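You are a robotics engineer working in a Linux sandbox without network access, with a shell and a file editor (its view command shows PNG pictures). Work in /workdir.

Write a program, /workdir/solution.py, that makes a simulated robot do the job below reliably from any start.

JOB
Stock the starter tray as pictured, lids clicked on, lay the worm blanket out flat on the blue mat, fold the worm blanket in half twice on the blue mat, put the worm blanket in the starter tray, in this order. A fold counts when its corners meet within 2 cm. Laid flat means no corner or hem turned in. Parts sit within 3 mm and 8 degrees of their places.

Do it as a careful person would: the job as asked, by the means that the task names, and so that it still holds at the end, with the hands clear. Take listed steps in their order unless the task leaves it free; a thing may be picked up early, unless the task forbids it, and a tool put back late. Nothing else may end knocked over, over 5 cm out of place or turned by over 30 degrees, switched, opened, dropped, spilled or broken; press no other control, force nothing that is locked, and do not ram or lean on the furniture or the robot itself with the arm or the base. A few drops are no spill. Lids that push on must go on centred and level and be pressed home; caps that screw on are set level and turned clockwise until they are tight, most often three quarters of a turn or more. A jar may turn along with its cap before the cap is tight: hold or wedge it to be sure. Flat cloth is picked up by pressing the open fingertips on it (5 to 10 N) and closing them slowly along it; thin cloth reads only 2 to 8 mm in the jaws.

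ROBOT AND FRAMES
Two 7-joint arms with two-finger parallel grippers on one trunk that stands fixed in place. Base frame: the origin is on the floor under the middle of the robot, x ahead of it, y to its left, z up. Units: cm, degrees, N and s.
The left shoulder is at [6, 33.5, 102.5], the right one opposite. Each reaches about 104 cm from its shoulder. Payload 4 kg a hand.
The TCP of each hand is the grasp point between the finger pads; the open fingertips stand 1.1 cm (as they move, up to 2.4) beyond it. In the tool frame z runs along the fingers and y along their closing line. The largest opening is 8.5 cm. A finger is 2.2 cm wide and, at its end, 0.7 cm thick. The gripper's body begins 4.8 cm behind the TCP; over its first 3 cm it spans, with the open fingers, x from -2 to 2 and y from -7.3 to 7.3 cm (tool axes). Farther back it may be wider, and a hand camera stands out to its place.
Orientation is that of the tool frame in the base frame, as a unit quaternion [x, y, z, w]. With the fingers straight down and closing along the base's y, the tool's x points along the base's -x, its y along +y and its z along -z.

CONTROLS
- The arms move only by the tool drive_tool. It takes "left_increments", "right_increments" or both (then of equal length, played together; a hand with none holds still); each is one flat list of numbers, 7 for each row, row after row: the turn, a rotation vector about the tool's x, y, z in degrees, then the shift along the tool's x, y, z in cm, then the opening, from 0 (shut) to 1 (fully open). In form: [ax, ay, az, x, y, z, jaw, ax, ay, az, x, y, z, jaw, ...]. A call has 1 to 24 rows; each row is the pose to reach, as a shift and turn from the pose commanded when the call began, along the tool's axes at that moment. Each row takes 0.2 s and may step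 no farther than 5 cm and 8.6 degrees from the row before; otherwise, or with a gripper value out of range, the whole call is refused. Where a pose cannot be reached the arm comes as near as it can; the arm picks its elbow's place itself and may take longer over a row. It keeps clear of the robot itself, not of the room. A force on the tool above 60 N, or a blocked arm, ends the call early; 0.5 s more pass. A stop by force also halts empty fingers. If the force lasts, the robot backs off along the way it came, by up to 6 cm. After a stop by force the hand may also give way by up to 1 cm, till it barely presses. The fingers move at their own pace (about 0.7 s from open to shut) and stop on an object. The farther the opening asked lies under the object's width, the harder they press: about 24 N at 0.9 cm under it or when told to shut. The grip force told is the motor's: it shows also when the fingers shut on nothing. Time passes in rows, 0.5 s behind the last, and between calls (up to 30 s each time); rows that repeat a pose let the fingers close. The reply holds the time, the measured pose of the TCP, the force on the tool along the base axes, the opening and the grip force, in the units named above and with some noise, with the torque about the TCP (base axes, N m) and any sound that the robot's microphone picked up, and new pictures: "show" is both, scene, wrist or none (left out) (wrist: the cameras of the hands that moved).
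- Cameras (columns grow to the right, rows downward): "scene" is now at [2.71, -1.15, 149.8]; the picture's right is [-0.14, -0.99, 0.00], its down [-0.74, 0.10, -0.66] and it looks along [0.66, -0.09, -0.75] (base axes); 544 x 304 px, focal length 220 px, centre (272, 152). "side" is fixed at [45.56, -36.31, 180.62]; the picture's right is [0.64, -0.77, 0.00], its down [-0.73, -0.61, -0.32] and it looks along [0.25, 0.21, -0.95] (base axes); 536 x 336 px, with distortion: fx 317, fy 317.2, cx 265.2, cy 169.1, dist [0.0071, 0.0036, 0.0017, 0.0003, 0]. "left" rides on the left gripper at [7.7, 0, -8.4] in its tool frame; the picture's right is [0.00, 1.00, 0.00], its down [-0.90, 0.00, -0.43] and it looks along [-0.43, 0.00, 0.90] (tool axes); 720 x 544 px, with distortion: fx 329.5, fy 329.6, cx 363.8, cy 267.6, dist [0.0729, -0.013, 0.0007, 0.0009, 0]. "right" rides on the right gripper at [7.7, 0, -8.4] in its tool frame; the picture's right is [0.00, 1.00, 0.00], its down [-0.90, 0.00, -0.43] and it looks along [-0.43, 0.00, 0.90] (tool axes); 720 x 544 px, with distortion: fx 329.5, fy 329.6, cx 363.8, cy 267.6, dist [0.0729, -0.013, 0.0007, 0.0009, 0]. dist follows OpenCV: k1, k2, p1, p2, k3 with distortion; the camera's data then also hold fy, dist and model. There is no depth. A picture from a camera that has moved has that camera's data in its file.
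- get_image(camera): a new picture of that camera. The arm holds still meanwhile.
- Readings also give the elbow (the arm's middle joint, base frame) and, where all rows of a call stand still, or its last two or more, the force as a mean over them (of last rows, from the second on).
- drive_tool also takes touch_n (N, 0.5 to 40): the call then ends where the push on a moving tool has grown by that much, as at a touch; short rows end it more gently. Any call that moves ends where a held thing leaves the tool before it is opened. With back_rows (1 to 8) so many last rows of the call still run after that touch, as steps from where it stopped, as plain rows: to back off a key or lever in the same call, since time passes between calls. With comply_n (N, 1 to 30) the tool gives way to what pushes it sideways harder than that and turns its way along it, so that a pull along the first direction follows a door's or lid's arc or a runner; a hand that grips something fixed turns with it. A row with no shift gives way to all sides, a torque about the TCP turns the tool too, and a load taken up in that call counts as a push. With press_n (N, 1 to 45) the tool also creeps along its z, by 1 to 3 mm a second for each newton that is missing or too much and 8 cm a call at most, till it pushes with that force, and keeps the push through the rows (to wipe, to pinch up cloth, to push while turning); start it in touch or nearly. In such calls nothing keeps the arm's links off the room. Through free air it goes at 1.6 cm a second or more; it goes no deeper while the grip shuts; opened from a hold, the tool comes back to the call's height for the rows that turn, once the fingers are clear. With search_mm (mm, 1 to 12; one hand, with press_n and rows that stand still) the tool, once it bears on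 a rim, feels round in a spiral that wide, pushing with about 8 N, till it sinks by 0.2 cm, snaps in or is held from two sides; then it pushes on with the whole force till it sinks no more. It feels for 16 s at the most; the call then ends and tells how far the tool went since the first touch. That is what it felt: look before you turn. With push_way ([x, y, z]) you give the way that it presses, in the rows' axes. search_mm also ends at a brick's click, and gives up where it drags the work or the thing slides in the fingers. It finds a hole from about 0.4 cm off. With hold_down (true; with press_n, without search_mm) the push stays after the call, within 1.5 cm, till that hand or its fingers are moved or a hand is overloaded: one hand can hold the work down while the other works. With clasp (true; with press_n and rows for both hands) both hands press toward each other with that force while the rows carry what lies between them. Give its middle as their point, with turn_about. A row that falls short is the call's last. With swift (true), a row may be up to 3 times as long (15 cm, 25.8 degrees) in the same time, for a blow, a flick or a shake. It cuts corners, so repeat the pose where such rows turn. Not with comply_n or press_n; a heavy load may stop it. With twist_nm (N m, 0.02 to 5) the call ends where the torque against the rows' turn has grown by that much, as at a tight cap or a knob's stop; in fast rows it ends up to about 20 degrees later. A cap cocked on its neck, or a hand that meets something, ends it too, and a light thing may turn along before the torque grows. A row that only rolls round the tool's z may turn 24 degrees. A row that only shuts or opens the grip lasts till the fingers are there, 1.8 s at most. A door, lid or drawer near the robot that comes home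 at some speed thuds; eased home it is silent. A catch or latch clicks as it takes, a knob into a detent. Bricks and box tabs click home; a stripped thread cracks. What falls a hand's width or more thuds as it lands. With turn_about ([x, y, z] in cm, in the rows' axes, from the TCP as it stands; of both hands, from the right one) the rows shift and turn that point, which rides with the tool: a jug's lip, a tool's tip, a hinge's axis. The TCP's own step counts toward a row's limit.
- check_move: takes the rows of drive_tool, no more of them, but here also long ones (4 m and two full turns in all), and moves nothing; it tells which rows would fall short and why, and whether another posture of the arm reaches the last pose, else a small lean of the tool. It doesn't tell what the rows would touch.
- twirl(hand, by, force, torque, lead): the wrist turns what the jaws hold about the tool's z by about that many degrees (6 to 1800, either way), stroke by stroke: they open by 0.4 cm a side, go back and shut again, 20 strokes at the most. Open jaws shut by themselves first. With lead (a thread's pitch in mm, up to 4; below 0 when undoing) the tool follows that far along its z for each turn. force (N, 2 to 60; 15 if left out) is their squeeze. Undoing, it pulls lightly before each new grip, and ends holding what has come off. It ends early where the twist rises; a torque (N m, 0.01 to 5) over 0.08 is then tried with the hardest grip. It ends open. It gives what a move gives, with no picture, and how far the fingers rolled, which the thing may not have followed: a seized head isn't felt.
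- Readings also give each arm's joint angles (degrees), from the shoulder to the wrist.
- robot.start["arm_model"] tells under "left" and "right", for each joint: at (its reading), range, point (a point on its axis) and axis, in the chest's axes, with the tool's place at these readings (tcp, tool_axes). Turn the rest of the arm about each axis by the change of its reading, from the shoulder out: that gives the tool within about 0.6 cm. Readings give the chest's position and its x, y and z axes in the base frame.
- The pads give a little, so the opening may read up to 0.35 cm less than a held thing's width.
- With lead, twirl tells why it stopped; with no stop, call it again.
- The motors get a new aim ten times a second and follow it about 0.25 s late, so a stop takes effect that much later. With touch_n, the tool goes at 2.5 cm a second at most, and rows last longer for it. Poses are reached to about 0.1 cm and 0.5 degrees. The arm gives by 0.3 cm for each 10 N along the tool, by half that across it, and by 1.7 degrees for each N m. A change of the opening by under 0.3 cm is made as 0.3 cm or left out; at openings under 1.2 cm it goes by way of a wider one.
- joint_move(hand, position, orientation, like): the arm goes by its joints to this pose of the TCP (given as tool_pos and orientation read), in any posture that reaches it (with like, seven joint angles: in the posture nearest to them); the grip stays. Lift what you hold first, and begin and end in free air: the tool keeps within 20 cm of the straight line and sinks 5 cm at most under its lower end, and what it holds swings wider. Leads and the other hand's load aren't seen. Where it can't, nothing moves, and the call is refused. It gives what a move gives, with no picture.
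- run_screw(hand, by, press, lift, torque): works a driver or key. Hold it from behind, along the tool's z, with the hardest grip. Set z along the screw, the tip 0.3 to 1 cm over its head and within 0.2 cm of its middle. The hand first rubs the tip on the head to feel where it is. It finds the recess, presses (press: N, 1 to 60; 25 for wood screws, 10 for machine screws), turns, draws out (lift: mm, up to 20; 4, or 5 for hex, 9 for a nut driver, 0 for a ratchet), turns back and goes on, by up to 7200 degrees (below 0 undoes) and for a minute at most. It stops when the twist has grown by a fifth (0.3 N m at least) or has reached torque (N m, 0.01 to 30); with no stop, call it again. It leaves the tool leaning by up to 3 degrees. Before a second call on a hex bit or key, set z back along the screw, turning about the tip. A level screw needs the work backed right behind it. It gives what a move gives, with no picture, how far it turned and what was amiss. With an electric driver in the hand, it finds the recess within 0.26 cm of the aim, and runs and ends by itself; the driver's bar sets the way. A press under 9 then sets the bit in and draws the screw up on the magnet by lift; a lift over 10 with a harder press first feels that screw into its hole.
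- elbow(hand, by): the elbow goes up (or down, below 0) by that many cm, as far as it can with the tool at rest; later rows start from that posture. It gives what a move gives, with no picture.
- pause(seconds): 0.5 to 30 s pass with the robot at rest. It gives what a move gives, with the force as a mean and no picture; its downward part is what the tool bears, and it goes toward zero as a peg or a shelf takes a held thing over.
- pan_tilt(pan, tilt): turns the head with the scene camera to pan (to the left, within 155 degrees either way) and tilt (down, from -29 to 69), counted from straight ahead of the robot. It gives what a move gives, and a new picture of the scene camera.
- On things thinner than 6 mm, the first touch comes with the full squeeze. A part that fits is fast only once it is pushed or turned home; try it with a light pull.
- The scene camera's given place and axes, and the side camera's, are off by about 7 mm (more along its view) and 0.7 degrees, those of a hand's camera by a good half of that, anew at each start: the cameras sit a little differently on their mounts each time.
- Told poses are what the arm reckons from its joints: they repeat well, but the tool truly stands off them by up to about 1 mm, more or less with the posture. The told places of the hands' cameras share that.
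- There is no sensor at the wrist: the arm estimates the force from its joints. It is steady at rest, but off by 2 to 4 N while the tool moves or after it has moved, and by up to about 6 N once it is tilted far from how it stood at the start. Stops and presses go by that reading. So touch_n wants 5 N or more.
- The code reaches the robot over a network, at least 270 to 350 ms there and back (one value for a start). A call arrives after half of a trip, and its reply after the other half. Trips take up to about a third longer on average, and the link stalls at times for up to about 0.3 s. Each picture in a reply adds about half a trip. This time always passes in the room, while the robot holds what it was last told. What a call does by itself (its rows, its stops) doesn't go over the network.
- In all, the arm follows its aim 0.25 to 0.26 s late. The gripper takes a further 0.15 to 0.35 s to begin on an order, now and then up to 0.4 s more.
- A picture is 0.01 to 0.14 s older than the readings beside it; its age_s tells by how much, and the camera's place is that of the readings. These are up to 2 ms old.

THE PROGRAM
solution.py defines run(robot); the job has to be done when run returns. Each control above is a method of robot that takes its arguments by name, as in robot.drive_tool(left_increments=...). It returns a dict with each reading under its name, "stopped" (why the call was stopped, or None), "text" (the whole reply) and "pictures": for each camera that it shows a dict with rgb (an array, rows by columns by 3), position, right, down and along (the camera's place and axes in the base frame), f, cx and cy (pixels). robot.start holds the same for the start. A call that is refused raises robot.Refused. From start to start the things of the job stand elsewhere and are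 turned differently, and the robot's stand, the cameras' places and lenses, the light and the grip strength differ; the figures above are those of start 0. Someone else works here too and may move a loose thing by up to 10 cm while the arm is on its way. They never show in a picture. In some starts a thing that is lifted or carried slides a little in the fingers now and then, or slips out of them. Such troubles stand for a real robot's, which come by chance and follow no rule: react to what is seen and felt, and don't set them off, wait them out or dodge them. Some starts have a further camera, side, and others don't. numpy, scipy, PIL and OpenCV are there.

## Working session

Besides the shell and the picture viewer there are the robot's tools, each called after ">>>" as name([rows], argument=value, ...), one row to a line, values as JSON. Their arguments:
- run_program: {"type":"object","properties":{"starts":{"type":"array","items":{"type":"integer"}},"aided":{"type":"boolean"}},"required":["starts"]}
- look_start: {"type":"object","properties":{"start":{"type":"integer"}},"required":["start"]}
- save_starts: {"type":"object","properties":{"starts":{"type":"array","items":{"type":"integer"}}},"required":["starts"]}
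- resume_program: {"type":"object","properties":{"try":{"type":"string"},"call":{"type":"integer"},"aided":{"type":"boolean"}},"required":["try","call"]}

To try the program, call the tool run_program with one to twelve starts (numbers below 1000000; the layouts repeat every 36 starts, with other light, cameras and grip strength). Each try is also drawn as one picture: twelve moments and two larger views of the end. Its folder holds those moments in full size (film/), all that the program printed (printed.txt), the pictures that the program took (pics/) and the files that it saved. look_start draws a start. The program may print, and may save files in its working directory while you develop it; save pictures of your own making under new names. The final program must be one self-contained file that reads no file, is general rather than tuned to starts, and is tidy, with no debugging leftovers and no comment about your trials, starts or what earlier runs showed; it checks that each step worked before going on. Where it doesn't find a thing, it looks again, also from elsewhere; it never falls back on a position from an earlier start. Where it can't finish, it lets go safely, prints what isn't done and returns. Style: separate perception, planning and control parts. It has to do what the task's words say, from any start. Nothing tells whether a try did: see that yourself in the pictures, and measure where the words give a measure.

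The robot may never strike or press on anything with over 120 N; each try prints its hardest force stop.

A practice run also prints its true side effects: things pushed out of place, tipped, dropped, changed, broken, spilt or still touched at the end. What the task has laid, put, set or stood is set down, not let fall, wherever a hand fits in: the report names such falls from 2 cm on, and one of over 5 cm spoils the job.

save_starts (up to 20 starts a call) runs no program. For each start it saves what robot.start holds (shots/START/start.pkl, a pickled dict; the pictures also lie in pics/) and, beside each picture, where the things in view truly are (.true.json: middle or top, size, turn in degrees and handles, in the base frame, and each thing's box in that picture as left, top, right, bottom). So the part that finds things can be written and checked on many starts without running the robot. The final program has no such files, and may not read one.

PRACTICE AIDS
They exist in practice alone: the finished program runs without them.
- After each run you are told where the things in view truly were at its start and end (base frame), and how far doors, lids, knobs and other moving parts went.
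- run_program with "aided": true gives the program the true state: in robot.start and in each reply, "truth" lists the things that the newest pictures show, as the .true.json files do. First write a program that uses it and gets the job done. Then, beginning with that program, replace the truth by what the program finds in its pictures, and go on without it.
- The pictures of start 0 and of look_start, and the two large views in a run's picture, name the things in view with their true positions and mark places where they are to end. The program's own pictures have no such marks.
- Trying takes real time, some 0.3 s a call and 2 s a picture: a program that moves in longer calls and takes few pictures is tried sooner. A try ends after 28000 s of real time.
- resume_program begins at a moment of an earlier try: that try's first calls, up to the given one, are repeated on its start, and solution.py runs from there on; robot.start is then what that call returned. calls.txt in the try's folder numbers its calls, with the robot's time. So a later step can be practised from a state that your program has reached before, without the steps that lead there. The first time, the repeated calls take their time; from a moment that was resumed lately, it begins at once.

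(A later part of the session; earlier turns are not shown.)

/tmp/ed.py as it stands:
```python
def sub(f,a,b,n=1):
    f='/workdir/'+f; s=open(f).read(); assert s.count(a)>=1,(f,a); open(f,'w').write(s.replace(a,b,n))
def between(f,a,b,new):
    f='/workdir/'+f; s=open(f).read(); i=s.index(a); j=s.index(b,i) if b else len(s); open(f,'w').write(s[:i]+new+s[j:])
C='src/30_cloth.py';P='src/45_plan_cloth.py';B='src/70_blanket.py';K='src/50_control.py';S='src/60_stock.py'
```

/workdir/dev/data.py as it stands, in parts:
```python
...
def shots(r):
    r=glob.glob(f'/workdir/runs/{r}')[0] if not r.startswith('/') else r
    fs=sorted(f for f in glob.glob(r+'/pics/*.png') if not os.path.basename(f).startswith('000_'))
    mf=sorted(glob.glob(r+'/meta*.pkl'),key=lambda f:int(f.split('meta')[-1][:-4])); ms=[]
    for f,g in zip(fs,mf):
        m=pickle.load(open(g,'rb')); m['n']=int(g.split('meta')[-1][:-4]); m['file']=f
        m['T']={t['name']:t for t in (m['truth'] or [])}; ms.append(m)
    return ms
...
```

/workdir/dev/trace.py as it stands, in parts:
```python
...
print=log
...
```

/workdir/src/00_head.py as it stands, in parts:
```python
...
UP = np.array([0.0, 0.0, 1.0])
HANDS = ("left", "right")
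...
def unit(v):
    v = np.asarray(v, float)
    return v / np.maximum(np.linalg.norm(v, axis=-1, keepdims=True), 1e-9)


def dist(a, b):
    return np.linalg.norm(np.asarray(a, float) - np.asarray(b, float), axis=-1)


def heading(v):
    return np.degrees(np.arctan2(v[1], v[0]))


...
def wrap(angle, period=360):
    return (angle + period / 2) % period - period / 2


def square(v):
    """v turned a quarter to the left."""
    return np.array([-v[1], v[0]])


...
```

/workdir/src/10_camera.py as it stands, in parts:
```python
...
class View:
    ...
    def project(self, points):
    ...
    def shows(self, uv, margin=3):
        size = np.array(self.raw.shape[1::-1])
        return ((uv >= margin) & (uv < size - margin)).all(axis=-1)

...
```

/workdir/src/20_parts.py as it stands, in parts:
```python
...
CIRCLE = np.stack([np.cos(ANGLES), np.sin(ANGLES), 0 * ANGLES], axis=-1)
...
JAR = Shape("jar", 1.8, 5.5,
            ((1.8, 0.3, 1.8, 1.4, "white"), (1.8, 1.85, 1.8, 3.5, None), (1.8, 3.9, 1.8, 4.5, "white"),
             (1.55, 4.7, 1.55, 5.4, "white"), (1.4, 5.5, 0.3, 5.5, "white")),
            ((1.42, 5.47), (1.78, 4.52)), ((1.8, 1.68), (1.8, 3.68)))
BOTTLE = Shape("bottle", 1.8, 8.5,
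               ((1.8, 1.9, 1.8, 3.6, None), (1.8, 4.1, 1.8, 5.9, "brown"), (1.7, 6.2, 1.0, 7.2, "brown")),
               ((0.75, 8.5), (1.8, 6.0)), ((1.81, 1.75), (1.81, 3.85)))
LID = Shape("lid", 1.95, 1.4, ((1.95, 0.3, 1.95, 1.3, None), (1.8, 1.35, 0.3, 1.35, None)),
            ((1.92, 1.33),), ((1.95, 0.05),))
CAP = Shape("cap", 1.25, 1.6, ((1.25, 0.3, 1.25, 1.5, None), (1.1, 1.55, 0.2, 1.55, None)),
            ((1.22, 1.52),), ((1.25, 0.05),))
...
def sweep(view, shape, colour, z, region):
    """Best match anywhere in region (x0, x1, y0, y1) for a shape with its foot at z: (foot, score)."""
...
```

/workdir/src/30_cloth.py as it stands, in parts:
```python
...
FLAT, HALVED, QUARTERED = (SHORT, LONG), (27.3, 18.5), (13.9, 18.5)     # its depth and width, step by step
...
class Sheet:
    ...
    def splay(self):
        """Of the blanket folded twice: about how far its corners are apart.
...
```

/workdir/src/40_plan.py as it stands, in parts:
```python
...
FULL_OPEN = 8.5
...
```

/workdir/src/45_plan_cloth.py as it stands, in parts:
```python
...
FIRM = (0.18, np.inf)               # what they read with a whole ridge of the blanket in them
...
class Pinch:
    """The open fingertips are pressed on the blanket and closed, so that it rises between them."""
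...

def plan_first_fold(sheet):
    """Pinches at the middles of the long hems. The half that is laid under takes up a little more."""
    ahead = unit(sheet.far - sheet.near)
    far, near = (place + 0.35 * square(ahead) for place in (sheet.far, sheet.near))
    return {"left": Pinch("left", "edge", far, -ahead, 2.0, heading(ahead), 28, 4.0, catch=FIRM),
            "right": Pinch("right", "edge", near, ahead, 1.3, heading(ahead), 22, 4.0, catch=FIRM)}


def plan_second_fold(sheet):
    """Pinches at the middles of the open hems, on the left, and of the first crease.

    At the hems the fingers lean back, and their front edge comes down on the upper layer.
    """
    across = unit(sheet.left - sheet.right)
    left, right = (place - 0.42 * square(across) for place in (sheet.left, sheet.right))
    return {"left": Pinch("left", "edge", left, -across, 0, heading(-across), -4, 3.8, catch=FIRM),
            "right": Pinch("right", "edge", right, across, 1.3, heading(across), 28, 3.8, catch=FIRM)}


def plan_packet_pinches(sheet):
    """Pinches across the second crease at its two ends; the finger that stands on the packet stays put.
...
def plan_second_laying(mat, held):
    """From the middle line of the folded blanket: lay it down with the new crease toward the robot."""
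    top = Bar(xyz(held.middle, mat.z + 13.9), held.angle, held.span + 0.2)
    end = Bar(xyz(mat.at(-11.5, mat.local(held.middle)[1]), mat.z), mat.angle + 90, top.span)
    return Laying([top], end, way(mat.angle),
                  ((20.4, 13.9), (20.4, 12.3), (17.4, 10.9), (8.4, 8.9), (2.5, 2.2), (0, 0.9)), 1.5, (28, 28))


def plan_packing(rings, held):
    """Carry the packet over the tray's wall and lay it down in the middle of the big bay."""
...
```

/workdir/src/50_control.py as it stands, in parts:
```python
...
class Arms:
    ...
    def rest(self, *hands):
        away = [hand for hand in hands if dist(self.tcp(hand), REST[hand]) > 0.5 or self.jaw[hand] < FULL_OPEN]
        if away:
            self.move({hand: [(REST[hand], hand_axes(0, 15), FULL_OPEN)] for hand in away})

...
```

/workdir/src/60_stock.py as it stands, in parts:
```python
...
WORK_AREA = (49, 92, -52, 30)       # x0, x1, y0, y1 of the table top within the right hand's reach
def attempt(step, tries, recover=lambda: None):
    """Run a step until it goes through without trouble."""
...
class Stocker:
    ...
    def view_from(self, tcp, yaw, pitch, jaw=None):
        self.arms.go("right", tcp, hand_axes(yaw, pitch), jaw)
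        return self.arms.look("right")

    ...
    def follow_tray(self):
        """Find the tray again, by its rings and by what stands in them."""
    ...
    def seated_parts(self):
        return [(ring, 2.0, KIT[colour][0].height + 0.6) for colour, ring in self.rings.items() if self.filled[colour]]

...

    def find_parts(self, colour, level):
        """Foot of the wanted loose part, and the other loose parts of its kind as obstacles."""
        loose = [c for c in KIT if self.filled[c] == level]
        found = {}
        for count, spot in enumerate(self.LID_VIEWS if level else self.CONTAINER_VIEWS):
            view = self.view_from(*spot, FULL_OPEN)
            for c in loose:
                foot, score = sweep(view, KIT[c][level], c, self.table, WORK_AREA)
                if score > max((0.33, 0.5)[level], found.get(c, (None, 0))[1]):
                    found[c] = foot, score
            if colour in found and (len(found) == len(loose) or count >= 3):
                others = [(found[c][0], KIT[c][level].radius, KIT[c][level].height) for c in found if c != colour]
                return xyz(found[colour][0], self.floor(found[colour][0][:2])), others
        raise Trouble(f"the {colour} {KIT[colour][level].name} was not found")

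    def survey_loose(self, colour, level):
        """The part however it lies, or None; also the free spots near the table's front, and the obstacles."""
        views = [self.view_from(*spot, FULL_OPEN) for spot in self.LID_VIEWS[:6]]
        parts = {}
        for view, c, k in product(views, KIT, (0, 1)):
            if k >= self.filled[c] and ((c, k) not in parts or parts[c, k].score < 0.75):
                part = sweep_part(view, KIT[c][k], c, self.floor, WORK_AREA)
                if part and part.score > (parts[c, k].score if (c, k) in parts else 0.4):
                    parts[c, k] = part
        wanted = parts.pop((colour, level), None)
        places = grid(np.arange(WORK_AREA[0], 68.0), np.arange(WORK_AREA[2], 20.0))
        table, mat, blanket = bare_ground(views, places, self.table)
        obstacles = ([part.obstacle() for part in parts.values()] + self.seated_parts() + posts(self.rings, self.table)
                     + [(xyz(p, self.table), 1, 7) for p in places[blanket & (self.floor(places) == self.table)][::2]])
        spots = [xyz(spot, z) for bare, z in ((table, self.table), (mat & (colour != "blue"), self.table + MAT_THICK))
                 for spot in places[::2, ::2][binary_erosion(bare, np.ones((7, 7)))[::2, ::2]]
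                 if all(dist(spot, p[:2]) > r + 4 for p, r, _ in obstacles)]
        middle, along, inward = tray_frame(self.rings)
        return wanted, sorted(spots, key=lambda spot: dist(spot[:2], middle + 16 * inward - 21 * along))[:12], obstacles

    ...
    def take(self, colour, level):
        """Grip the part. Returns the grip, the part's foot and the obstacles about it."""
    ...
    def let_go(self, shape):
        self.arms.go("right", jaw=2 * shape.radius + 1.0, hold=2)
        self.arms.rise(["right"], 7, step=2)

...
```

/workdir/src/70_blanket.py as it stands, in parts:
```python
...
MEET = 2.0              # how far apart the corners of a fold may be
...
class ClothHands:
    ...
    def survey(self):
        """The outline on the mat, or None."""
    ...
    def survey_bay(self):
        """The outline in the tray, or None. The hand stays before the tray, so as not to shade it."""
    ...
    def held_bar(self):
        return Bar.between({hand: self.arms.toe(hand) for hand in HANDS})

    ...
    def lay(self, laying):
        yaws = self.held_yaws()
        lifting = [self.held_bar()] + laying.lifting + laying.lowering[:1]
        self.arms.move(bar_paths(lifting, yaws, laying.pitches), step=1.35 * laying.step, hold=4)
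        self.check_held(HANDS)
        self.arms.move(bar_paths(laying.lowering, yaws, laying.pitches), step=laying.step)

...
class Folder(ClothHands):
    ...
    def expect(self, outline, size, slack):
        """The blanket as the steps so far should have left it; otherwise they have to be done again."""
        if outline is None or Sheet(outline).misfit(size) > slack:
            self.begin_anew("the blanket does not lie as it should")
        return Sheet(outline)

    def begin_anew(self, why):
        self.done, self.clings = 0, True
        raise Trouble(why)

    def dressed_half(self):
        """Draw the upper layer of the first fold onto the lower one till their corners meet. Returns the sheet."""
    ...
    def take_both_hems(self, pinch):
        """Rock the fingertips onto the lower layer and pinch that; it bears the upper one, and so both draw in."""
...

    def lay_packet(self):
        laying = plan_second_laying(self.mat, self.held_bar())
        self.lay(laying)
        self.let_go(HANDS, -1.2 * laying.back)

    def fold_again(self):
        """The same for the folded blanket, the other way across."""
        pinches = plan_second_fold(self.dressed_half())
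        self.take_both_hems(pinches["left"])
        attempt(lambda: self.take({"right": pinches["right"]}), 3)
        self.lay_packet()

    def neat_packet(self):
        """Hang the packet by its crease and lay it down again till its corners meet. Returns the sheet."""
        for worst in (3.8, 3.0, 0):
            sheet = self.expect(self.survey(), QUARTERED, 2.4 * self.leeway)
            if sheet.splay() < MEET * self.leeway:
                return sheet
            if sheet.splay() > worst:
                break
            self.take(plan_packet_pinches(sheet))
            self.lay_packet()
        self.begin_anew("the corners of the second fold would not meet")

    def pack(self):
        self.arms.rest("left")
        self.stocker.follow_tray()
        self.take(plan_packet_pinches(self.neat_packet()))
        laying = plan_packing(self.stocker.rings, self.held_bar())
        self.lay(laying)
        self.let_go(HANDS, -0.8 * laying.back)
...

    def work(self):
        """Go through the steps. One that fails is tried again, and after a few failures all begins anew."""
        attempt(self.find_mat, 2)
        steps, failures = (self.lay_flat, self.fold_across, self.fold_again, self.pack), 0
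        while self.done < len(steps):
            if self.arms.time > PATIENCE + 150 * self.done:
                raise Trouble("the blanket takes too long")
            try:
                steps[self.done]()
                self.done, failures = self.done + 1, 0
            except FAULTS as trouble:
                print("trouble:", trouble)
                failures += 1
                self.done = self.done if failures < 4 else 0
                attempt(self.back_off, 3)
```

```bash
cd /workdir; sed -n 1,74p src/25_fallen.py; sed -n 100,125p src/25_fallen.py; cat src/90_run.py; cat tools/common.py
```

```text
# ======================================================================== perception: parts that have fallen over


@dataclass
class Part:
    """A loose part as it lies; top is the way from its foot to its top."""
    shape: Shape
    middle: np.ndarray
    top: np.ndarray
    score: float

    @property
    def lying(self):
        return abs(self.top[2]) < 0.5

    def half_height(self, lying):
        return self.shape.radius if lying else self.shape.height / 2

    def obstacle(self):
        half = self.half_height(self.lying)
        return self.middle - half * UP, max(self.shape.radius, self.lying * self.shape.height / 2), 2 * half


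def lying_match(view, shape, colour, middles, angle):
    """How well the picture agrees with the shape on its side, with its top toward the heading angle."""
    top = xyz(way(angle), 0)
    axes = np.array([UP, np.cross(top, UP), top]).T
    feet = (middles - shape.height / 2 * top)[:, None]
    spokes, tangents = CIRCLE[::2] @ axes.T, TANGENT[::2] @ axes.T
    sight = unit(view.place - middles)[:, None]
    beside, double = unit(np.cross(top, sight)), np.full((len(middles), 1), 2)
    circles = [(shape.radius, 0, -top), (*shape.rims[0], top)] + [(r, z, 0 * top) for r, z in shape.bands if z > 1]
    edges = [(feet + r * spokes + z * top, tangents, ((sight * spokes).sum(axis=-1) > 0.2) | (sight @ face > 0.1))
             for r, z, face in circles]
    edges += [(feet + side * (r0 + t * (r1 - r0)) * beside + (z0 + t * (z1 - z0)) * top, top, double)
              for r0, z0, r1, z1, _ in shape.faces if z1 > z0 for t in (0.1, 0.5, 0.9) for side in (1, -1)]
    hit = total = 0
    for points, along, weight in edges:
        uv = view.project(points)
        contrast = view.contrast(uv, unit((view.project(points + 0.05 * along) - uv)[..., ::-1] * [1, -1]))
        hit, total = hit + (contrast / (contrast + 0.06) * weight).sum(axis=-1), total + weight.sum(axis=-1)
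    return paint_score(view, shape, colour, feet[:, 0], axes) * hit / total


def best_lying(views, shape, colour, options):
    """The best of (middles, heading of the top) as a part, or None."""
    def part(middles, angle):
        scores = np.mean([lying_match(view, shape, colour, middles, angle) for view in views], axis=0)
        return Part(shape, middles[scores.argmax()], xyz(way(angle), 0), scores.max())

    return max((part(*option) for option in options if len(option[0])), key=lambda part: part.score, default=None)


def sweep_lying(views, shape, colour, floor, region):
    """Best match anywhere in region for a shape on its side, or None; floor gives the height under places."""
    def painted(points):
        nearest = points + shape.radius * unit(views[0].place - points)
        return views[0].sample(views[0].paint(colour), views[0].project(nearest)) > 0.4

    places = grid(np.arange(*region[:2], 0.35), np.arange(*region[2:], 0.35)).reshape(-1, 2)
    labels = np.c_[places, floor(places) + shape.radius]
    labels, options = labels[painted(labels)], []
    to_middle = next(shape.height - z0 - z1 for _, z0, _, z1, paint in shape.faces if paint is None) / 2
    for angle in range(0, 360, 20):
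        top = xyz(way(angle), 0)
        ending = ~(painted(labels + 1.6 * top) & painted(labels - 1.6 * top))
        options.append((labels[ending] + to_middle * top, angle))
    part = best_lying(views, shape, colour, options)
    for reach, step, spin in ((0.4, 0.2, 8), (0.16, 0.08, 2.5)) if part else ():
        angles = heading(part.top) + spin * np.arange(-2, 3)
        part = best_lying(views, shape, colour, [(box(part.middle, (reach, reach, 0), step), a) for a in angles])
    return part

def study_part(views, colour, part, floor):
    """How the part really lies, from close views of it; None if they don't show it."""
    shape, region = part.shape, np.repeat(part.middle[:2], 2) + [-3, 3, -3, 3]
    lying = sweep_lying(views, shape, colour, floor, region)
    feet = [sweep(view, shape, colour, float(floor(part.middle[:2])), region)[0] for view in views]
    feet = np.array([pin_down(views[0], shape, foot, 0.3)[0] for foot in feet if foot is not None])
    if len(feet):
        foot, score = best_of(lambda p: np.mean([match(view, shape, colour, p) for view in views], axis=0), feet)
        if score > max(0.25, lying.score - 0.05 if lying else 0):
            flipped = shape in (LID, CAP) and shows_inside(views[0], shape, foot)
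            return Part(shape, foot + shape.height / 2 * UP, -UP if flipped else UP, score)
    if lying is None or lying.score < 0.35:
        return None
    ways = [lying, replace(lying, top=-lying.top)]
    if shape is JAR:
        return max(ways, key=lambda jar: sum(ribbing(view, jar) for view in views))
    return lying if shape is BOTTLE else max(ways, key=lambda lid: lid.top[:2] @ way(radial("right", lid.middle)))


def bare_ground(views, places, z):
    """At which places some view shows the bare table, the bare mat, and the blanket."""
    def shown(test):
        return np.any([view.sample(test(view).astype(float), view.project(xyz(places, z))) > 0.5 for view in views], 0)

    table = shown(lambda view: view.paint("white") * (view.hsv[..., 2] > 0.4))
    mat = shown(lambda view: view.paint("blue"))
# ======================================================================== the whole job


def run(robot):
    arms = Arms(robot)
    stocker = Stocker(arms)
    folder = Folder(arms, stocker)
    try:
        for hand in HANDS:
            arms.unwind(hand)
        stocker.stock()
        folder.work()
        arms.rest(*HANDS)
    except Exception as trouble:
        missing = [f"the {colour} {shape.name}" for colour in KIT for shape in KIT[colour][stocker.filled[colour]:]]
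        print(f"gave up ({trouble}); not done:", ", ".join(missing + list(Folder.STEPS[folder.done:])))
    else:
        print("done")
import sys; sys.argv=['x']
exec(open('/workdir/tools/show.py').read().split("if __name__")[0])
from numpy import array
def scene(run,s):
    l=[x for x in open(f'/workdir/runs/{run}_start{s}/log.txt').read().replace('\n       ',' ').split('\n') if x.startswith('@ MAT')][0]
    l=l.replace('np.float64','')
    mat=eval(re.search(r'Mat\(.*?z=[^)]*\)+',l).group(0)); rings=eval(re.search(r"\} (\{.*\})",l).group(1))
    return mat,rings
def view(m): return View(picture(m['file']),m['mount'].get(m['cam']))
```

```bash
cd /workdir; cat src/10_camera.py; cat src/00_head.py
```

```text
# ======================================================================== perception: pictures

# Hue window and least saturation of each paint, in a picture balanced on the white table.
PAINTS = {"red": (-18, 16, 0.40), "yellow": (39, 70, 0.48), "green": (95, 170, 0.25),
          "blue": (195, 235, 0.25), "brown": (5, 36, 0.38)}


class View:
    """One picture with the camera that took it."""

    def __init__(self, picture, mount=None, cast=None):
        self.raw = np.asarray(picture["rgb"], np.float32)
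        self.told_place = np.array(picture["position"], float)
        self.told_axes = np.array([picture[k] for k in ("right", "down", "along")], float).T
        self.focal = np.array([picture["f"], picture.get("fy", picture["f"])])
        self.centre = np.array([picture["cx"], picture["cy"]])
        self.lens = np.array(picture.get("dist", np.zeros(5)), float)
        self.remount(np.zeros(6) if mount is None else mount)
        unclipped = self.raw[self.raw.max(axis=2) < 252]
        least = unclipped.min(axis=1)
        low, high = np.percentile(least, [94, 99])
        white = np.median(unclipped[(least >= low) & (least <= high)], axis=0)
        self.cast = white / white.mean() if cast is None else cast
        self.rgb = cv2.GaussianBlur(self.raw / (self.cast * white.mean()).astype(np.float32), (0, 0), 0.7)
        self.hsv = cv2.cvtColor(self.rgb, cv2.COLOR_RGB2HSV)
        self.grey = np.log(self.rgb.mean(axis=-1) + 0.01)
        self._paints = {}

    def remount(self, mount):
        """Apply the camera's true seat: a shift (cm) and a turn (degrees) in its own axes."""
        self.place = self.told_place + self.told_axes @ mount[:3]
        self.axes = self.told_axes @ Rotation.from_rotvec(np.radians(mount[3:])).as_matrix()

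    def project(self, points):
        q = (np.asarray(points, float) - self.place) @ self.axes
        depth = np.maximum(q[..., 2], 0.1)
        x, y = q[..., 0] / depth, q[..., 1] / depth
        r = np.minimum(x * x + y * y, 3)
        k1, k2, p1, p2, k3 = self.lens
        gain = 1 + r * (k1 + r * (k2 + r * k3))
        bent = np.stack([x * gain + 2 * p1 * x * y + p2 * (r + 2 * x * x),
                         y * gain + p1 * (r + 2 * y * y) + 2 * p2 * x * y], axis=-1)
        return bent * self.focal + self.centre

    def sample(self, image, uv):
        """The image at the pixel places uv; zero outside the picture."""
        at = [uv[..., 1], uv[..., 0]]
        if image.ndim == 2:
            return map_coordinates(image, at, order=1)
        return np.stack([map_coordinates(image[..., k], at, order=1) for k in range(3)], axis=-1)

    def shows(self, uv, margin=3):
        size = np.array(self.raw.shape[1::-1])
        return ((uv >= margin) & (uv < size - margin)).all(axis=-1)

    def paint(self, name):
        """How much each pixel looks like that paint, from 0 to 1."""
        if name not in self._paints:
            hue, saturation, value = np.moveaxis(self.hsv, -1, 0)
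            if name == "white":
                like = ramp(saturation, 0.36, 0.22)
            else:
                low, high, least = PAINTS[name]
                off = np.abs(wrap(hue - (low + high) / 2)) - (high - low) / 2
                like = ramp(off, 3, -3) * ramp(saturation, least - 0.06, least + 0.06) * ramp(value, 0.06, 0.12)
            self._paints[name] = like.astype(np.float32)
        return self._paints[name]

    def contrast(self, uv, normal, reach=1.2):
        """Colour difference across the pixel places uv, along their normals."""
        a, b = (np.sqrt(self.sample(self.rgb, uv + s * reach * normal) + 0.02) for s in (1, -1))
        return dist(a, b) * self.shows(uv)

    def edges(self, uv, normal, span):
        """The sharpest colour step within span pixels of each place; also its strength."""
        steps = np.arange(-span, span + 0.01, 0.2)
        line = uv[:, None] + normal[:, None] * steps[:, None]
        a, b = (self.sample(self.rgb, line + s * 0.7 * normal[:, None]) for s in (1, -1))
        slope = dist(a, b)
        peak = np.zeros_like(slope, bool)
        peak[:, 1:-1] = (slope[:, 1:-1] >= slope[:, :-2]) & (slope[:, 1:-1] > slope[:, 2:])
        merit = slope * peak * np.exp(-0.5 * (steps / (0.6 * span)) ** 2)
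        best = merit.argmax(axis=1)
        rows = np.arange(len(uv))
        return line[rows, best], (slope * peak)[rows, best] * self.shows(uv, span + 2)

"""Stock the starter tray, then lay out, fold twice and pack the worm blanket.

Parts of this file: geometry, perception (pictures in, places out), planning (places in,
poses out), control (poses in, robot calls out) and the job's steps.
Units are cm, degrees and N; places are in the robot's base frame.
"""
from dataclasses import dataclass, replace
from itertools import combinations, permutations, product

import cv2
import numpy as np
from scipy.ndimage import binary_erosion, binary_fill_holes, distance_transform_edt, map_coordinates
from scipy.optimize import least_squares
from scipy.spatial import ConvexHull
from scipy.spatial.transform import Rotation

# ======================================================================== geometry

UP = np.array([0.0, 0.0, 1.0])
HANDS = ("left", "right")
SIDE = {"left": 1, "right": -1}
OTHER = {"left": "right", "right": "left"}


def unit(v):
    v = np.asarray(v, float)
    return v / np.maximum(np.linalg.norm(v, axis=-1, keepdims=True), 1e-9)


def dist(a, b):
    return np.linalg.norm(np.asarray(a, float) - np.asarray(b, float), axis=-1)


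def heading(v):
    return np.degrees(np.arctan2(v[1], v[0]))


def way(angle):
    return np.array([np.cos(np.radians(angle)), np.sin(np.radians(angle))])


def wrap(angle, period=360):
    return (angle + period / 2) % period - period / 2


def square(v):
    """v turned a quarter to the left."""
    return np.array([-v[1], v[0]])


def cross2(a, b):
    return a[..., 0] * b[..., 1] - a[..., 1] * b[..., 0]


def xyz(p, z):
    """The point, or the points, p at height z."""
    p = np.asarray(p, float)
    return np.concatenate([p[..., :2], np.full(p.shape[:-1] + (1,), z, float)], axis=-1)


def turn(axis, angle):
    return Rotation.from_rotvec(np.radians(angle) * unit(axis)).as_matrix()


def ramp(x, low, high):
    """0 at low, 1 at high, linear in between."""
    return np.clip((x - low) / (high - low), 0, 1)


def grid(xs, ys):
    return np.stack(np.meshgrid(xs, ys, indexing="ij"), axis=-1)
```

```bash
cd /workdir; cp -r src old/src_036; python - <<'EOF'
exec(open('/tmp/ed.py').read())
V='src/10_camera.py'
sub(V,"""        self._paints = {}

""","""        self._paints = {}
        self._counted = np.ones(self.grey.shape, np.uint8)

""")
sub(V,"""            self._paints[name] = like.astype(np.float32)
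        return self._paints[name]
""","""            self._paints[name] = like.astype(np.float32) * self._counted
        return self._paints[name]

    def blank_out(self, points):
        \"\"\"Let no paint count where the picture shows the body that these points span.\"\"\"
        cv2.fillConvexPoly(self._counted, cv2.convexHull(np.clip(self.project(points), -5e3, 5e3).astype(np.int32)), 0)
        self._paints.clear()
""")
sub(S,"""    def find_parts(self, colour, level):""","""    def view_loose(self, spot):
        \"\"\"A view without the parts that are in place, whose labels look like lids.\"\"\"
        view = self.view_from(*spot, FULL_OPEN)
        for foot, radius, height in self.seated_parts():
            view.blank_out(np.concatenate([foot + (radius + 0.4) * CIRCLE + up * UP for up in (0, height)]))
        return view

    def find_parts(self, colour, level):""")
sub(S,"""            view = self.view_from(*spot, FULL_OPEN)
            for c in loose:""","""            view = self.view_loose(spot)
            for c in loose:""")
sub(S,"views = [self.view_from(*spot, FULL_OPEN) for spot in self.LID_VIEWS[:6]]","views = [self.view_loose(spot) for spot in self.LID_VIEWS[:6]]")
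between(P,"def plan_first_fold","def plan_second_fold",'''def plan_first_fold(sheet):
    """Pinches at the middles of the long hems."""
    ahead = unit(sheet.far - sheet.near)
    return {"left": Pinch("left", "edge", sheet.far, -ahead, 2.0, heading(ahead), 28, 4.0, catch=FIRM),
            "right": Pinch("right", "edge", sheet.near, ahead, 1.3, heading(ahead), 22, 4.0, catch=FIRM)}


''')
sub(P,"place - 0.42 * square(across)","place - 0.12 * square(across)")
between(B,"    def lay_packet(self):","    def work(self):",'''    def fold_again(self):
        """The same for the folded blanket, the other way across."""
        pinches = plan_second_fold(self.dressed_half())
        self.take_both_hems(pinches["left"])
        attempt(lambda: self.take({"right": pinches["right"]}), 3)
        laying = plan_second_laying(self.mat, self.held_bar())
        self.lay(laying)
        self.let_go(HANDS, -1.2 * laying.back)

    def expect_packet(self, outline):
        sheet = self.expect(outline, QUARTERED, 2.4 * self.leeway)
        if sheet.splay() > MEET * self.leeway:
            self.begin_anew("the corners of the folded blanket do not meet")
        return sheet

    def pack(self):
        self.arms.rest("left")
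        self.stocker.follow_tray()
        self.take(plan_packet_pinches(self.expect_packet(self.survey())))
        laying = plan_packing(self.stocker.rings, self.held_bar())
        self.lay(laying)
        self.let_go(HANDS, -0.8 * laying.back)
        self.expect_packet(self.survey_bay())

''')
EOF
cat > /tmp/chk.py <<'EOF'
exec(open('/workdir/tools/common.py').read())
import glob
# every find_parts view of 036 and 034: best true score, best false score, with and without blanking
worst=[]
for d in sorted(glob.glob('runs/036_*'))+sorted(glob.glob('runs/034_*')):
    S=shots(d[5:]); out=[]
    for m in S:
        if not m['who'].startswith('find_parts'): continue
        T=m['T']; v=view(m); v2=view(m); seated=[]; loose=[]
        for n,(sh,c) in NAMES.items():
            if n not in T: continue
            p=np.array(T[n].get('middle') or T[n].get('centre') or T[n].get('pos'))
            if sh in (JAR,BOTTLE) and abs(p[1]+42.8)<2.5 and p[0]>68: seated.append((np.r_[p[:2],74.35],2.0,sh.height+0.6))
            if sh in (LID,CAP) and p[2]<76: loose.append((n,sh,c,p))
        if len(seated)<3: continue
        for foot,r,h in seated: v2.blank_out(np.concatenate([foot+(r+0.4)*CIRCLE+up*UP for up in (0,h)]))
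        for n,sh,c,p in loose:
            r=[]
            for w in (v,v2):
                f,s=sweep(w,sh,c,74.0,WORK_AREA); r.append('%.2f%s'%(s,'' if f is not None and dist(f[:2],p[:2])<1 else '!'))
            if '!' in ''.join(r) or float(r[1])<0.62: out.append(f"{c[0]}:{'>'.join(r)}")
        if len(out)>5: break
    print(d[5:],*out,flush=True)
EOF
python - <<'EOF'
exec(open('/workdir/tools/common.py').read())
print(shots('036_start72')[8]['T'].get('yellow bottle cap'))
EOF
```

```text
{'name': 'yellow bottle cap', 'centre': [57.1, -13.7, 74.8], 'size': [2.5, 2.5, 1.6], 'yaw': -80.0, 'tilt': 0, 'foot_top_z': [74.0, 75.6]}
```

```bash
cd /workdir; time timeout 200 python /tmp/chk.py
```

```text
036_start72 y:0.56!>0.13 y:0.55!>0.15 y:0.54!>0.12 y:0.52!>0.25 y:0.55!>0.23 y:0.55!>0.13
036_start73
036_start74 y:0.42!>0.42!
036_start75 y:0.33!>0.33!
036_start76 y:0.46>0.46
036_start77
036_start78 y:0.39!>0.39!
036_start79 r:0.56>0.56 r:0.56>0.56 r:0.57>0.57
036_start80
036_start81 g:0.57>0.57
036_start82 g:0.24!>0.24! r:0.49>0.49
036_start83
034_start0
034_start1
034_start10
034_start11
034_start2
034_start3
034_start4
034_start5
034_start6
034_start7
034_start8
034_start9
real	1m8.614s
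user	1m8.115s
sys	0m0.788s
```

```bash
cd /workdir; cat src/50_control.py; sed -n 125,196p src/45_plan_cloth.py
```

```text
# ======================================================================== control

MOST_ROWS = 24          # in one call


class Trouble(Exception):
    """A step did not go as planned; it may be tried again."""


FAULTS = (Trouble, ArithmeticError, IndexError, RuntimeError, ValueError)   # a senseless picture can upset the sums


def rows_between(starts, goals, step, least_rows, most_turn=7.5):
    """Evenly spaced rows, each with a pose for every hand, from starts up to goals."""
    shifts = {hand: np.subtract(goals[hand][0], starts[hand][0]) for hand in goals}
    spins = {hand: Rotation.from_matrix(starts[hand][1].T @ goals[hand][1]).as_rotvec(degrees=True) for hand in goals}
    count = int(np.ceil(max(least_rows, *(np.linalg.norm(shift) / step for shift in shifts.values()),
                            *(np.linalg.norm(spin) / most_turn for spin in spins.values()))))
    return [{hand: (p + t * shifts[hand], axes @ Rotation.from_rotvec(t * spins[hand], degrees=True).as_matrix(),
                    jaw + t * (goals[hand][2] - jaw)) for hand, (p, axes, jaw) in starts.items()}
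            for t in np.arange(1, count + 1) / count]


class Arms:
    """Straight-line moves and pictures. A pose is (TCP, tool axes, opening in cm); None keeps a value."""

    def __init__(self, robot):
        self.robot = robot
        self.state = robot.start
        self.jaw = {hand: min(FULL_OPEN, self.width(hand)) for hand in HANDS}
        self.mount = {hand: np.zeros(6) for hand in HANDS}
        self.cast = {}
        self.snaps = 0

    @property
    def time(self):
        return self.state["t"]

    def tcp(self, hand):
        return np.array(self.state[hand + "_tool_pos"], float)

    def axes(self, hand):
        return Rotation.from_quat(self.state[hand + "_orientation"]).as_matrix()

    def toe(self, hand):
        return self.tcp(hand) + self.axes(hand) @ TOE

    def yaw(self, hand):
        return heading(self.axes(hand)[:, 1]) + 90

    def width(self, hand):
        return self.state[hand + "_gripper_width"]

    def look(self, hand, close=False):
        """A close look may show nothing white, so it takes the colour cast of the camera's first picture."""
        picture = self.robot.get_image(camera=hand)["pictures"][hand]
        view = View(picture, self.mount[hand], self.cast.get(hand) if close else None)
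        self.cast.setdefault(hand, view.cast)
        return view

    def unwind(self, hand):
        """Go to the resting pose by the joints, into the posture that all other moves start from."""
        orientation = Rotation.from_matrix(hand_axes(0, 15)).as_quat().tolist()
        try:
            self.state = self.robot.joint_move(hand=hand, position=list(REST[hand]), orientation=orientation,
                                               like=REST_JOINTS)
        except self.robot.Refused:
            self.rest(hand)

    def rest(self, *hands):
        away = [hand for hand in hands if dist(self.tcp(hand), REST[hand]) > 0.5 or self.jaw[hand] < FULL_OPEN]
        if away:
            self.move({hand: [(REST[hand], hand_axes(0, 15), FULL_OPEN)] for hand in away})

    def go(self, hand, tcp=None, axes=None, jaw=None, **options):
        return self.move({hand: [(tcp, axes, jaw)]}, **options)

    def move(self, paths, step=4.5, least_rows=1, hold=0, **options):
        """Take each hand through its poses, all in step. Returns why a guarded move stopped, or None."""
        rows = [self._poses(paths)]
        for goals in zip(*paths.values()):
            goals = {hand: [old if new is None else new for old, new in zip(rows[-1][hand], goal)]
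                     for hand, goal in zip(paths, goals)}
            rows += rows_between(rows[-1], goals, step, least_rows)
        rows = rows[1:] + rows[-1:] * hold
        while rows:
            rows = rows_between(self._poses(paths), rows[0], 4.9, 1, 8.4) + rows[1:]
            stopped = self._drive(rows[:MOST_ROWS], options)
            if stopped:
                return stopped
            rows = rows[MOST_ROWS:]
        return None

    def can_move(self, paths):
        """Whether the hands would reach all these poses."""
        rows = [dict(zip(paths, poses)) for poses in zip(*paths.values())]
        try:
            return "fall short" not in self.robot.check_move(**self._increments(rows))["text"]
        except self.robot.Refused:
            return False

    def grip(self, hands, jaw, **options):
        return self.move({hand: [(None, None, jaw)] for hand in hands}, **options)

    def shift(self, shifts, jaw=None, **options):
        return self.move({hand: [(self.tcp(hand) + shift, None, jaw)] for hand, shift in shifts.items()}, **options)

    def rise(self, hands, by, **options):
        return self.shift({hand: by * UP for hand in hands}, **options)

    def slide(self, shifts, force, jaw=None, **options):
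        """Push straight down with that force, whatever the lean of the hands, while they shift over the surface."""
        down = unit(sum(self.axes(hand).T @ -UP for hand in shifts))
        return self.shift({hand: xyz(shift, 0) for hand, shift in shifts.items()}, jaw,
                          press_n=force, push_way=down.tolist(), **options)

    def press_down(self, hands, force, rows, **options):
        return self.slide({hand: (0, 0) for hand in hands}, force, least_rows=rows, **options)

    def _poses(self, hands):
        return {hand: (self.tcp(hand), self.axes(hand), self.jaw[hand]) for hand in hands}

    def _increments(self, rows):
        return {hand + "_increments": [
            float(v) for p, axes, jaw in (row[hand] for row in rows)
            for v in (*Rotation.from_matrix(self.axes(hand).T @ axes).as_rotvec(degrees=True),
                      *(self.axes(hand).T @ (p - self.tcp(hand))), np.clip(jaw / FULL_OPEN, 0, 1))]
            for hand in rows[0]}

    def _drive(self, rows, options):
        try:
            self.state = self.robot.drive_tool(**self._increments(rows), **options)
        except self.robot.Refused as refusal:
            raise Trouble(f"a move was refused: {refusal}") from refusal
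        self.jaw.update({hand: pose[2] for hand, pose in rows[-1].items()})
        self.snaps += "heard: snap" in self.state["text"]
        stopped = self.state["stopped"]
        if stopped and any(word in stopped for word in ("left the tool", "passed its limit", "blocked")):
            raise Trouble(stopped.split(";")[0])
        return stopped

    body is 1 if the blanket lies on the robot's side of the hem, else -1. A hem that hung free when
    the blanket was last spread is the cleaner one.
    """
    plans = []
    for a, b, doubt in hems:
        left, right = sorted((a, b), key=lambda corner: -corner.place @ way(80))
        body = int(np.sign(cross2(left.place - right.place, outline.centre - right.place)))
        best = {hand: site.best([(pinch, min(corner.flaw, 8) / 2)
                                 for pinch in corner_pinches(hand, corner, corner.flaw < 5)])
                for hand, corner in zip(HANDS, (left, right))}
        cost = sum(cost for _, cost in best.values()) + doubt + max(LONG - dist(a.place, b.place), 0) / 2
        if abs(wrap(heading(left.place - right.place) - 80)) < 65 and cost < 45:
            plans.append((cost + 7 * (body == last_body), {hand: best[hand][0] for hand in HANDS}, body))
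    return [plan[1:] for plan in sorted(plans, key=lambda plan: plan[0])]


@dataclass
class Stroke:
    """The shut fingertips are pressed on the blanket and moved; its top layer goes with them."""
    place: np.ndarray
    shift: np.ndarray
    pitch: float = 15

    def pose(self, hand, z):
        """Leaning fingers stand on place with their toe, upright ones with the middle of their tips."""
        tcp, axes, jaw = toe_pose(hand, xyz(self.place, z), radial(hand, self.place), self.pitch, 0)
        return tcp + TOE[0] * axes[:, 0] * (abs(axes[2, 0]) < 0.12), axes, jaw


def plan_wipe(sheet, mat, last_pair, depth):
    """The far or the near pair of corners, and strokes that draw it out a little beyond its place on the mat."""
    ahead = way((mat.angle + sheet.angle) / 2)
    middle = mat.at(FLAT_AHEAD, mat.local(sheet.outline.centre)[1] / 2)
    signs = np.array([(1, 1), (-1, 1), (-1, -1), (1, -1)])
    axes = np.array([ahead, square(ahead)])
    needs = np.array([SHORT / 2 + 0.9, LONG / 2 + 0.8]) - (sheet.places - middle) @ axes.T * signs
    pair = max({(0, 3), (1, 2)} - {last_pair}, key=lambda pair: needs[pair, :].sum())
    shifts = np.clip(needs, (0.6, 0), (5, 7)) * signs @ axes
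    return pair, {hand: Stroke(sheet.places[k] + depth * sheet.corners[k].inward, shifts[k])
                  for hand, k in zip(HANDS, pair)}


def nearer_hand(mat, place):
    return "left" if mat.local(place)[1] > -4 else "right"


def plan_unrolling(outline, mat, place, dent, over):
    """Strokes for a dent in the outline.

    What is turned under is rolled out. What is turned over is pushed out, while the other hand holds the blanket.
    """
    width, inward, hand = min(np.linalg.norm(dent), 5), unit(dent), nearer_hand(mat, place)
    inside = unit(inward + unit(outline.centre - place))
    if not over:
        return {hand: Stroke(place + (width + 1.4) * inside, (2 * width + 1.2) * inward)}
    if SIDE[hand] * (place - outline.centre)[1] < width + 12:
        return {hand: Stroke(place + (width + 0.9) * inside, -(1.5 * width + 1.3) * inward)}
    return {hand: Stroke(place + (width + 1.8) * inside, -(2 * width + 2) * inward),
            OTHER[hand]: Stroke(outline.centre + 2 * inside, np.zeros(2))}


def plan_dressing(sheet):
    """By how much the corners of the first fold miss each other at the worst, and the stroke that mends it.

    An upper layer that falls short shows its hem. Either way the sheet is too long from the crease.
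    """
    outline, lengths, out = sheet.outline, sheet.lengths(), -sheet.outward[2]
    spread = max(lengths[0] - HALVED[0], 0)
    sides = {0: 3, 1: 1}        # beside each open corner
    insets = {k: outline.setback(sheet.frame[k], -out, -sheet.outward[side]) for k, side in sides.items()}
    options = []
    for k, side in sides.items():
```

```bash
cd /workdir; cat > /tmp/col.py <<'EOF'
exec(open('/workdir/tools/common.py').read())
import glob
for d in sorted(glob.glob('runs/036_*'))+sorted(glob.glob('runs/034_*'))+sorted(glob.glob('runs/030_*')):
    try: S=shots(d[5:])
    except Exception as e: continue
    out=[]; acc={}
    for m in S:
        if not m['who'].startswith(('find_parts','take:')): continue
        T=m['T']; v=None
        for n,(sh,c) in NAMES.items():
            if n not in T or sh not in (LID,CAP): continue
            p=np.array(T[n]['centre'])
            if p[2]>76 or T[n]['tilt']>10: continue
            v=v or view(m)
            uv=v.project(p+[0,0,0.78]+0.7*CIRCLE)
            if not v.shows(uv).all() or uv[:,1].max()>310: continue
            h=np.array([v.hsv[int(y),int(x)] for x,y in uv]); h[:,0]=wrap(h[:,0]-{'red':0}.get(c,180))+{'red':0}.get(c,180)
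            acc.setdefault(c,[]).append(np.median(h,0))
        b=T.get('worm blanket')
        if b and v is not None and len(acc.get('B',[]))<3:
            hs=v.hsv.reshape(-1,3); k=(hs[:,1]>0.3)&(hs[:,0]>20)&(hs[:,0]<48)&(hs[:,2]>0.4)
            acc.setdefault('B',[]).append(np.percentile(hs[k,0],[50,90,97]) if k.sum()>100 else np.zeros(3))
    def f(c):
        a=np.array(acc.get(c,[[0,0,0]])); return f"{c[0]} h{a[:,0].min():.0f}-{a[:,0].max():.0f} s{a[:,1].min():.2f}-{a[:,1].max():.2f} v{np.median(a[:,2]):.1f}"
    print(d[5:].replace('start',''),*map(f,('yellow','red','green','blue')),'B',np.round(np.max(acc.get('B',[[0,0,0]]),0)),sep=' | ',flush=True)
EOF
timeout 300 python /tmp/col.py
```

```text
036_72 | y h51-68 s0.42-0.55 v1.2 | r h3-7 s0.45-0.61 v1.0 | g h134-135 s0.33-0.36 v0.9 | b h215-218 s0.59-0.70 v0.9 | B | [33. 37. 45.]
036_73 | y h46-47 s0.66-0.83 v1.1 | r h2-7 s0.46-0.68 v1.0 | g h133-134 s0.40-0.44 v0.7 | b h216-216 s0.68-0.69 v0.7 | B | [37. 46. 47.]
036_74 | y h0-0 s0.00-0.00 v0.0 | r h3-4 s0.48-0.55 v0.9 | g h134-134 s0.35-0.35 v0.7 | b h215-216 s0.62-0.62 v0.7 | B | [37. 45. 48.]
036_75 | y h0-0 s0.00-0.00 v0.0 | r h3-4 s0.52-0.52 v1.0 | g h134-134 s0.38-0.38 v0.7 | b h216-216 s0.62-0.62 v0.7 | B | [36. 38. 46.]
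036_76 | y h47-48 s0.82-0.85 v0.9 | r h6-7 s0.64-0.72 v1.0 | g h134-137 s0.37-0.39 v0.7 | b h217-219 s0.58-0.65 v0.7 | B | [37. 42. 46.]
036_77 | y h0-0 s0.00-0.00 v0.0 | r h3-3 s0.50-0.51 v0.9 | g h134-134 s0.37-0.37 v0.7 | b h215-217 s0.63-0.65 v0.7 | B | [35. 38. 45.]
036_78 | y h46-47 s0.68-0.73 v1.1 | r h3-7 s0.53-0.69 v1.0 | g h134-135 s0.38-0.40 v0.7 | b h216-220 s0.59-0.63 v0.7 | B | [35. 38. 46.]
036_79 | y h44-46 s0.58-0.66 v1.1 | r h1-4 s0.43-0.59 v1.0 | g h136-137 s0.34-0.44 v0.7 | b h214-220 s0.44-0.68 v0.8 | B | [33. 47. 48.]
036_80 | y h44-47 s0.56-0.76 v1.2 | r h4-5 s0.55-0.55 v1.0 | g h133-133 s0.39-0.39 v0.7 | b h217-219 s0.58-0.64 v0.9 | B | [36. 44. 47.]
036_81 | y h45-47 s0.58-0.77 v1.1 | r h2-7 s0.49-0.69 v0.9 | g h135-147 s0.29-0.41 v0.8 | b h216-216 s0.59-0.60 v0.7 | B | [34. 43. 47.]
036_82 | y h45-46 s0.65-0.72 v1.1 | r h6-6 s0.77-0.78 v0.7 | g h132-134 s0.41-0.48 v0.7 | b h215-220 s0.60-0.73 v0.7 | B | [37. 47. 48.]
036_83 | y h45-48 s0.63-0.80 v1.1 | r h4-4 s0.53-0.54 v0.9 | g h132-139 s0.45-0.46 v0.6 | b h215-219 s0.65-0.66 v0.7 | B | [36. 46. 47.]
034_0 | y h0-0 s0.00-0.00 v0.0 | r h0-0 s0.00-0.00 v0.0 | g h0-0 s0.00-0.00 v0.0 | b h217-218 s0.68-0.69 v0.8 | B | [35. 37. 46.]
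034_1 | y h0-0 s0.00-0.00 v0.0 | r h2-2 s0.55-0.55 v1.0 | g h0-0 s0.00-0.00 v0.0 | b h0-0 s0.00-0.00 v0.0 | B | [39. 42. 47.]
034_10 | y h45-46 s0.62-0.64 v1.1 | r h7-7 s0.74-0.75 v0.8 | g h134-135 s0.40-0.47 v0.8 | b h215-219 s0.57-0.66 v0.8 | B | [36. 44. 45.]
034_11 | y h45-45 s0.64-0.64 v1.1 | r h4-4 s0.54-0.54 v0.9 | g h132-133 s0.45-0.45 v0.6 | b h216-216 s0.65-0.65 v0.7 | B | [36. 46. 47.]
034_2 | y h0-0 s0.00-0.00 v0.0 | r h0-0 s0.00-0.00 v0.0 | g h0-0 s0.00-0.00 v0.0 | b h0-0 s0.00-0.00 v0.0 | B | [36. 37. 45.]
034_3 | y h0-0 s0.00-0.00 v0.0 | r h0-0 s0.00-0.00 v0.0 | g h0-0 s0.00-0.00 v0.0 | b h220-220 s0.62-0.62 v0.9 | B | [37. 41. 46.]
034_4 | y h47-47 s0.79-0.80 v0.9 | r h6-6 s0.66-0.66 v1.0 | g h0-0 s0.00-0.00 v0.0 | b h219-220 s0.60-0.61 v0.9 | B | [35. 42. 46.]
034_5 | y h0-0 s0.00-0.00 v0.0 | r h0-0 s0.00-0.00 v0.0 | g h0-0 s0.00-0.00 v0.0 | b h219-219 s0.69-0.69 v0.8 | B | [34. 36. 45.]
034_6 | y h0-0 s0.00-0.00 v0.0 | r h0-0 s0.00-0.00 v0.0 | g h0-0 s0.00-0.00 v0.0 | b h218-219 s0.70-0.72 v0.7 | B | [33. 43. 46.]
034_7 | y h55-60 s0.54-0.69 v1.1 | r h1-6 s0.40-0.58 v1.1 | g h135-136 s0.35-0.36 v0.9 | b h214-218 s0.54-0.67 v0.9 | B | [40. 43. 45.]
034_8 | y h44-49 s0.53-0.72 v1.1 | r h2-3 s0.49-0.50 v1.0 | g h135-136 s0.33-0.35 v0.7 | b h216-219 s0.58-0.61 v0.8 | B | [36. 45. 46.]
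034_9 | y h0-0 s0.00-0.00 v0.0 | r h7-7 s0.71-0.71 v0.9 | g h135-146 s0.41-0.42 v0.8 | b h0-0 s0.00-0.00 v0.0 | B | [37. 45. 47.]
030_36 | y h45-47 s0.62-0.77 v1.1 | r h3-6 s0.50-0.65 v1.0 | g h135-135 s0.35-0.39 v0.7 | b h216-219 s0.63-0.71 v0.7 | B | [34. 37. 46.]
030_37 | y h45-45 s0.62-0.63 v1.1 | r h1-5 s0.45-0.61 v1.0 | g h136-137 s0.38-0.41 v0.7 | b h215-215 s0.68-0.70 v0.7 | B | [37. 47. 47.]
030_38 | y h0-0 s0.00-0.00 v0.0 | r h3-4 s0.49-0.51 v1.1 | g h134-135 s0.36-0.43 v0.7 | b h216-216 s0.61-0.61 v0.8 | B | [37. 40. 46.]
030_39 | y h44-44 s0.57-0.58 v1.1 | r h1-2 s0.44-0.45 v1.0 | g h136-137 s0.38-0.39 v0.7 | b h215-220 s0.60-0.63 v0.8 | B | [37. 39. 46.]
030_40 | y h29-47 s0.27-0.85 v0.9 | r h6-7 s0.63-0.71 v1.0 | g h134-134 s0.38-0.38 v0.7 | b h216-221 s0.60-0.65 v0.9 | B | [36. 42. 46.]
030_41 | y h0-0 s0.00-0.00 v0.0 | r h3-5 s0.50-0.56 v0.9 | g h133-136 s0.33-0.37 v0.7 | b h215-219 s0.65-0.68 v0.7 | B | [34. 39. 46.]
030_42 | y h46-47 s0.69-0.73 v1.1 | r h5-5 s0.55-0.55 v1.0 | g h133-134 s0.39-0.42 v0.7 | b h215-220 s0.63-0.66 v0.7 | B | [37. 46. 47.]
030_43 | y h45-46 s0.60-0.70 v1.1 | r h1-5 s0.44-0.61 v1.0 | g h135-136 s0.34-0.44 v0.7 | b h214-220 s0.46-0.68 v0.8 | B | [34. 37. 47.]
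030_44 | y h45-52 s0.48-0.71 v1.1 | r h3-3 s0.50-0.51 v1.0 | g h135-135 s0.35-0.35 v0.7 | b h217-220 s0.58-0.59 v0.7 | B | [37. 46. 47.]
030_45 | y h45-47 s0.63-0.80 v1.1 | r h3-6 s0.51-0.72 v0.9 | g h134-139 s0.32-0.44 v0.8 | b h216-217 s0.64-0.65 v0.7 | B | [36. 37. 46.]
030_46 | y h45-46 s0.60-0.69 v1.1 | r h7-7 s0.72-0.72 v0.7 | g h131-135 s0.38-0.43 v0.7 | b h216-218 s0.57-0.69 v0.7 | B | [37. 46. 47.]
030_47 | y h45-52 s0.57-0.79 v1.1 | r h3-3 s0.51-0.52 v0.9 | g h134-134 s0.43-0.43 v0.6 | b h215-216 s0.62-0.64 v0.7 | B | [36. 46. 47.]
```

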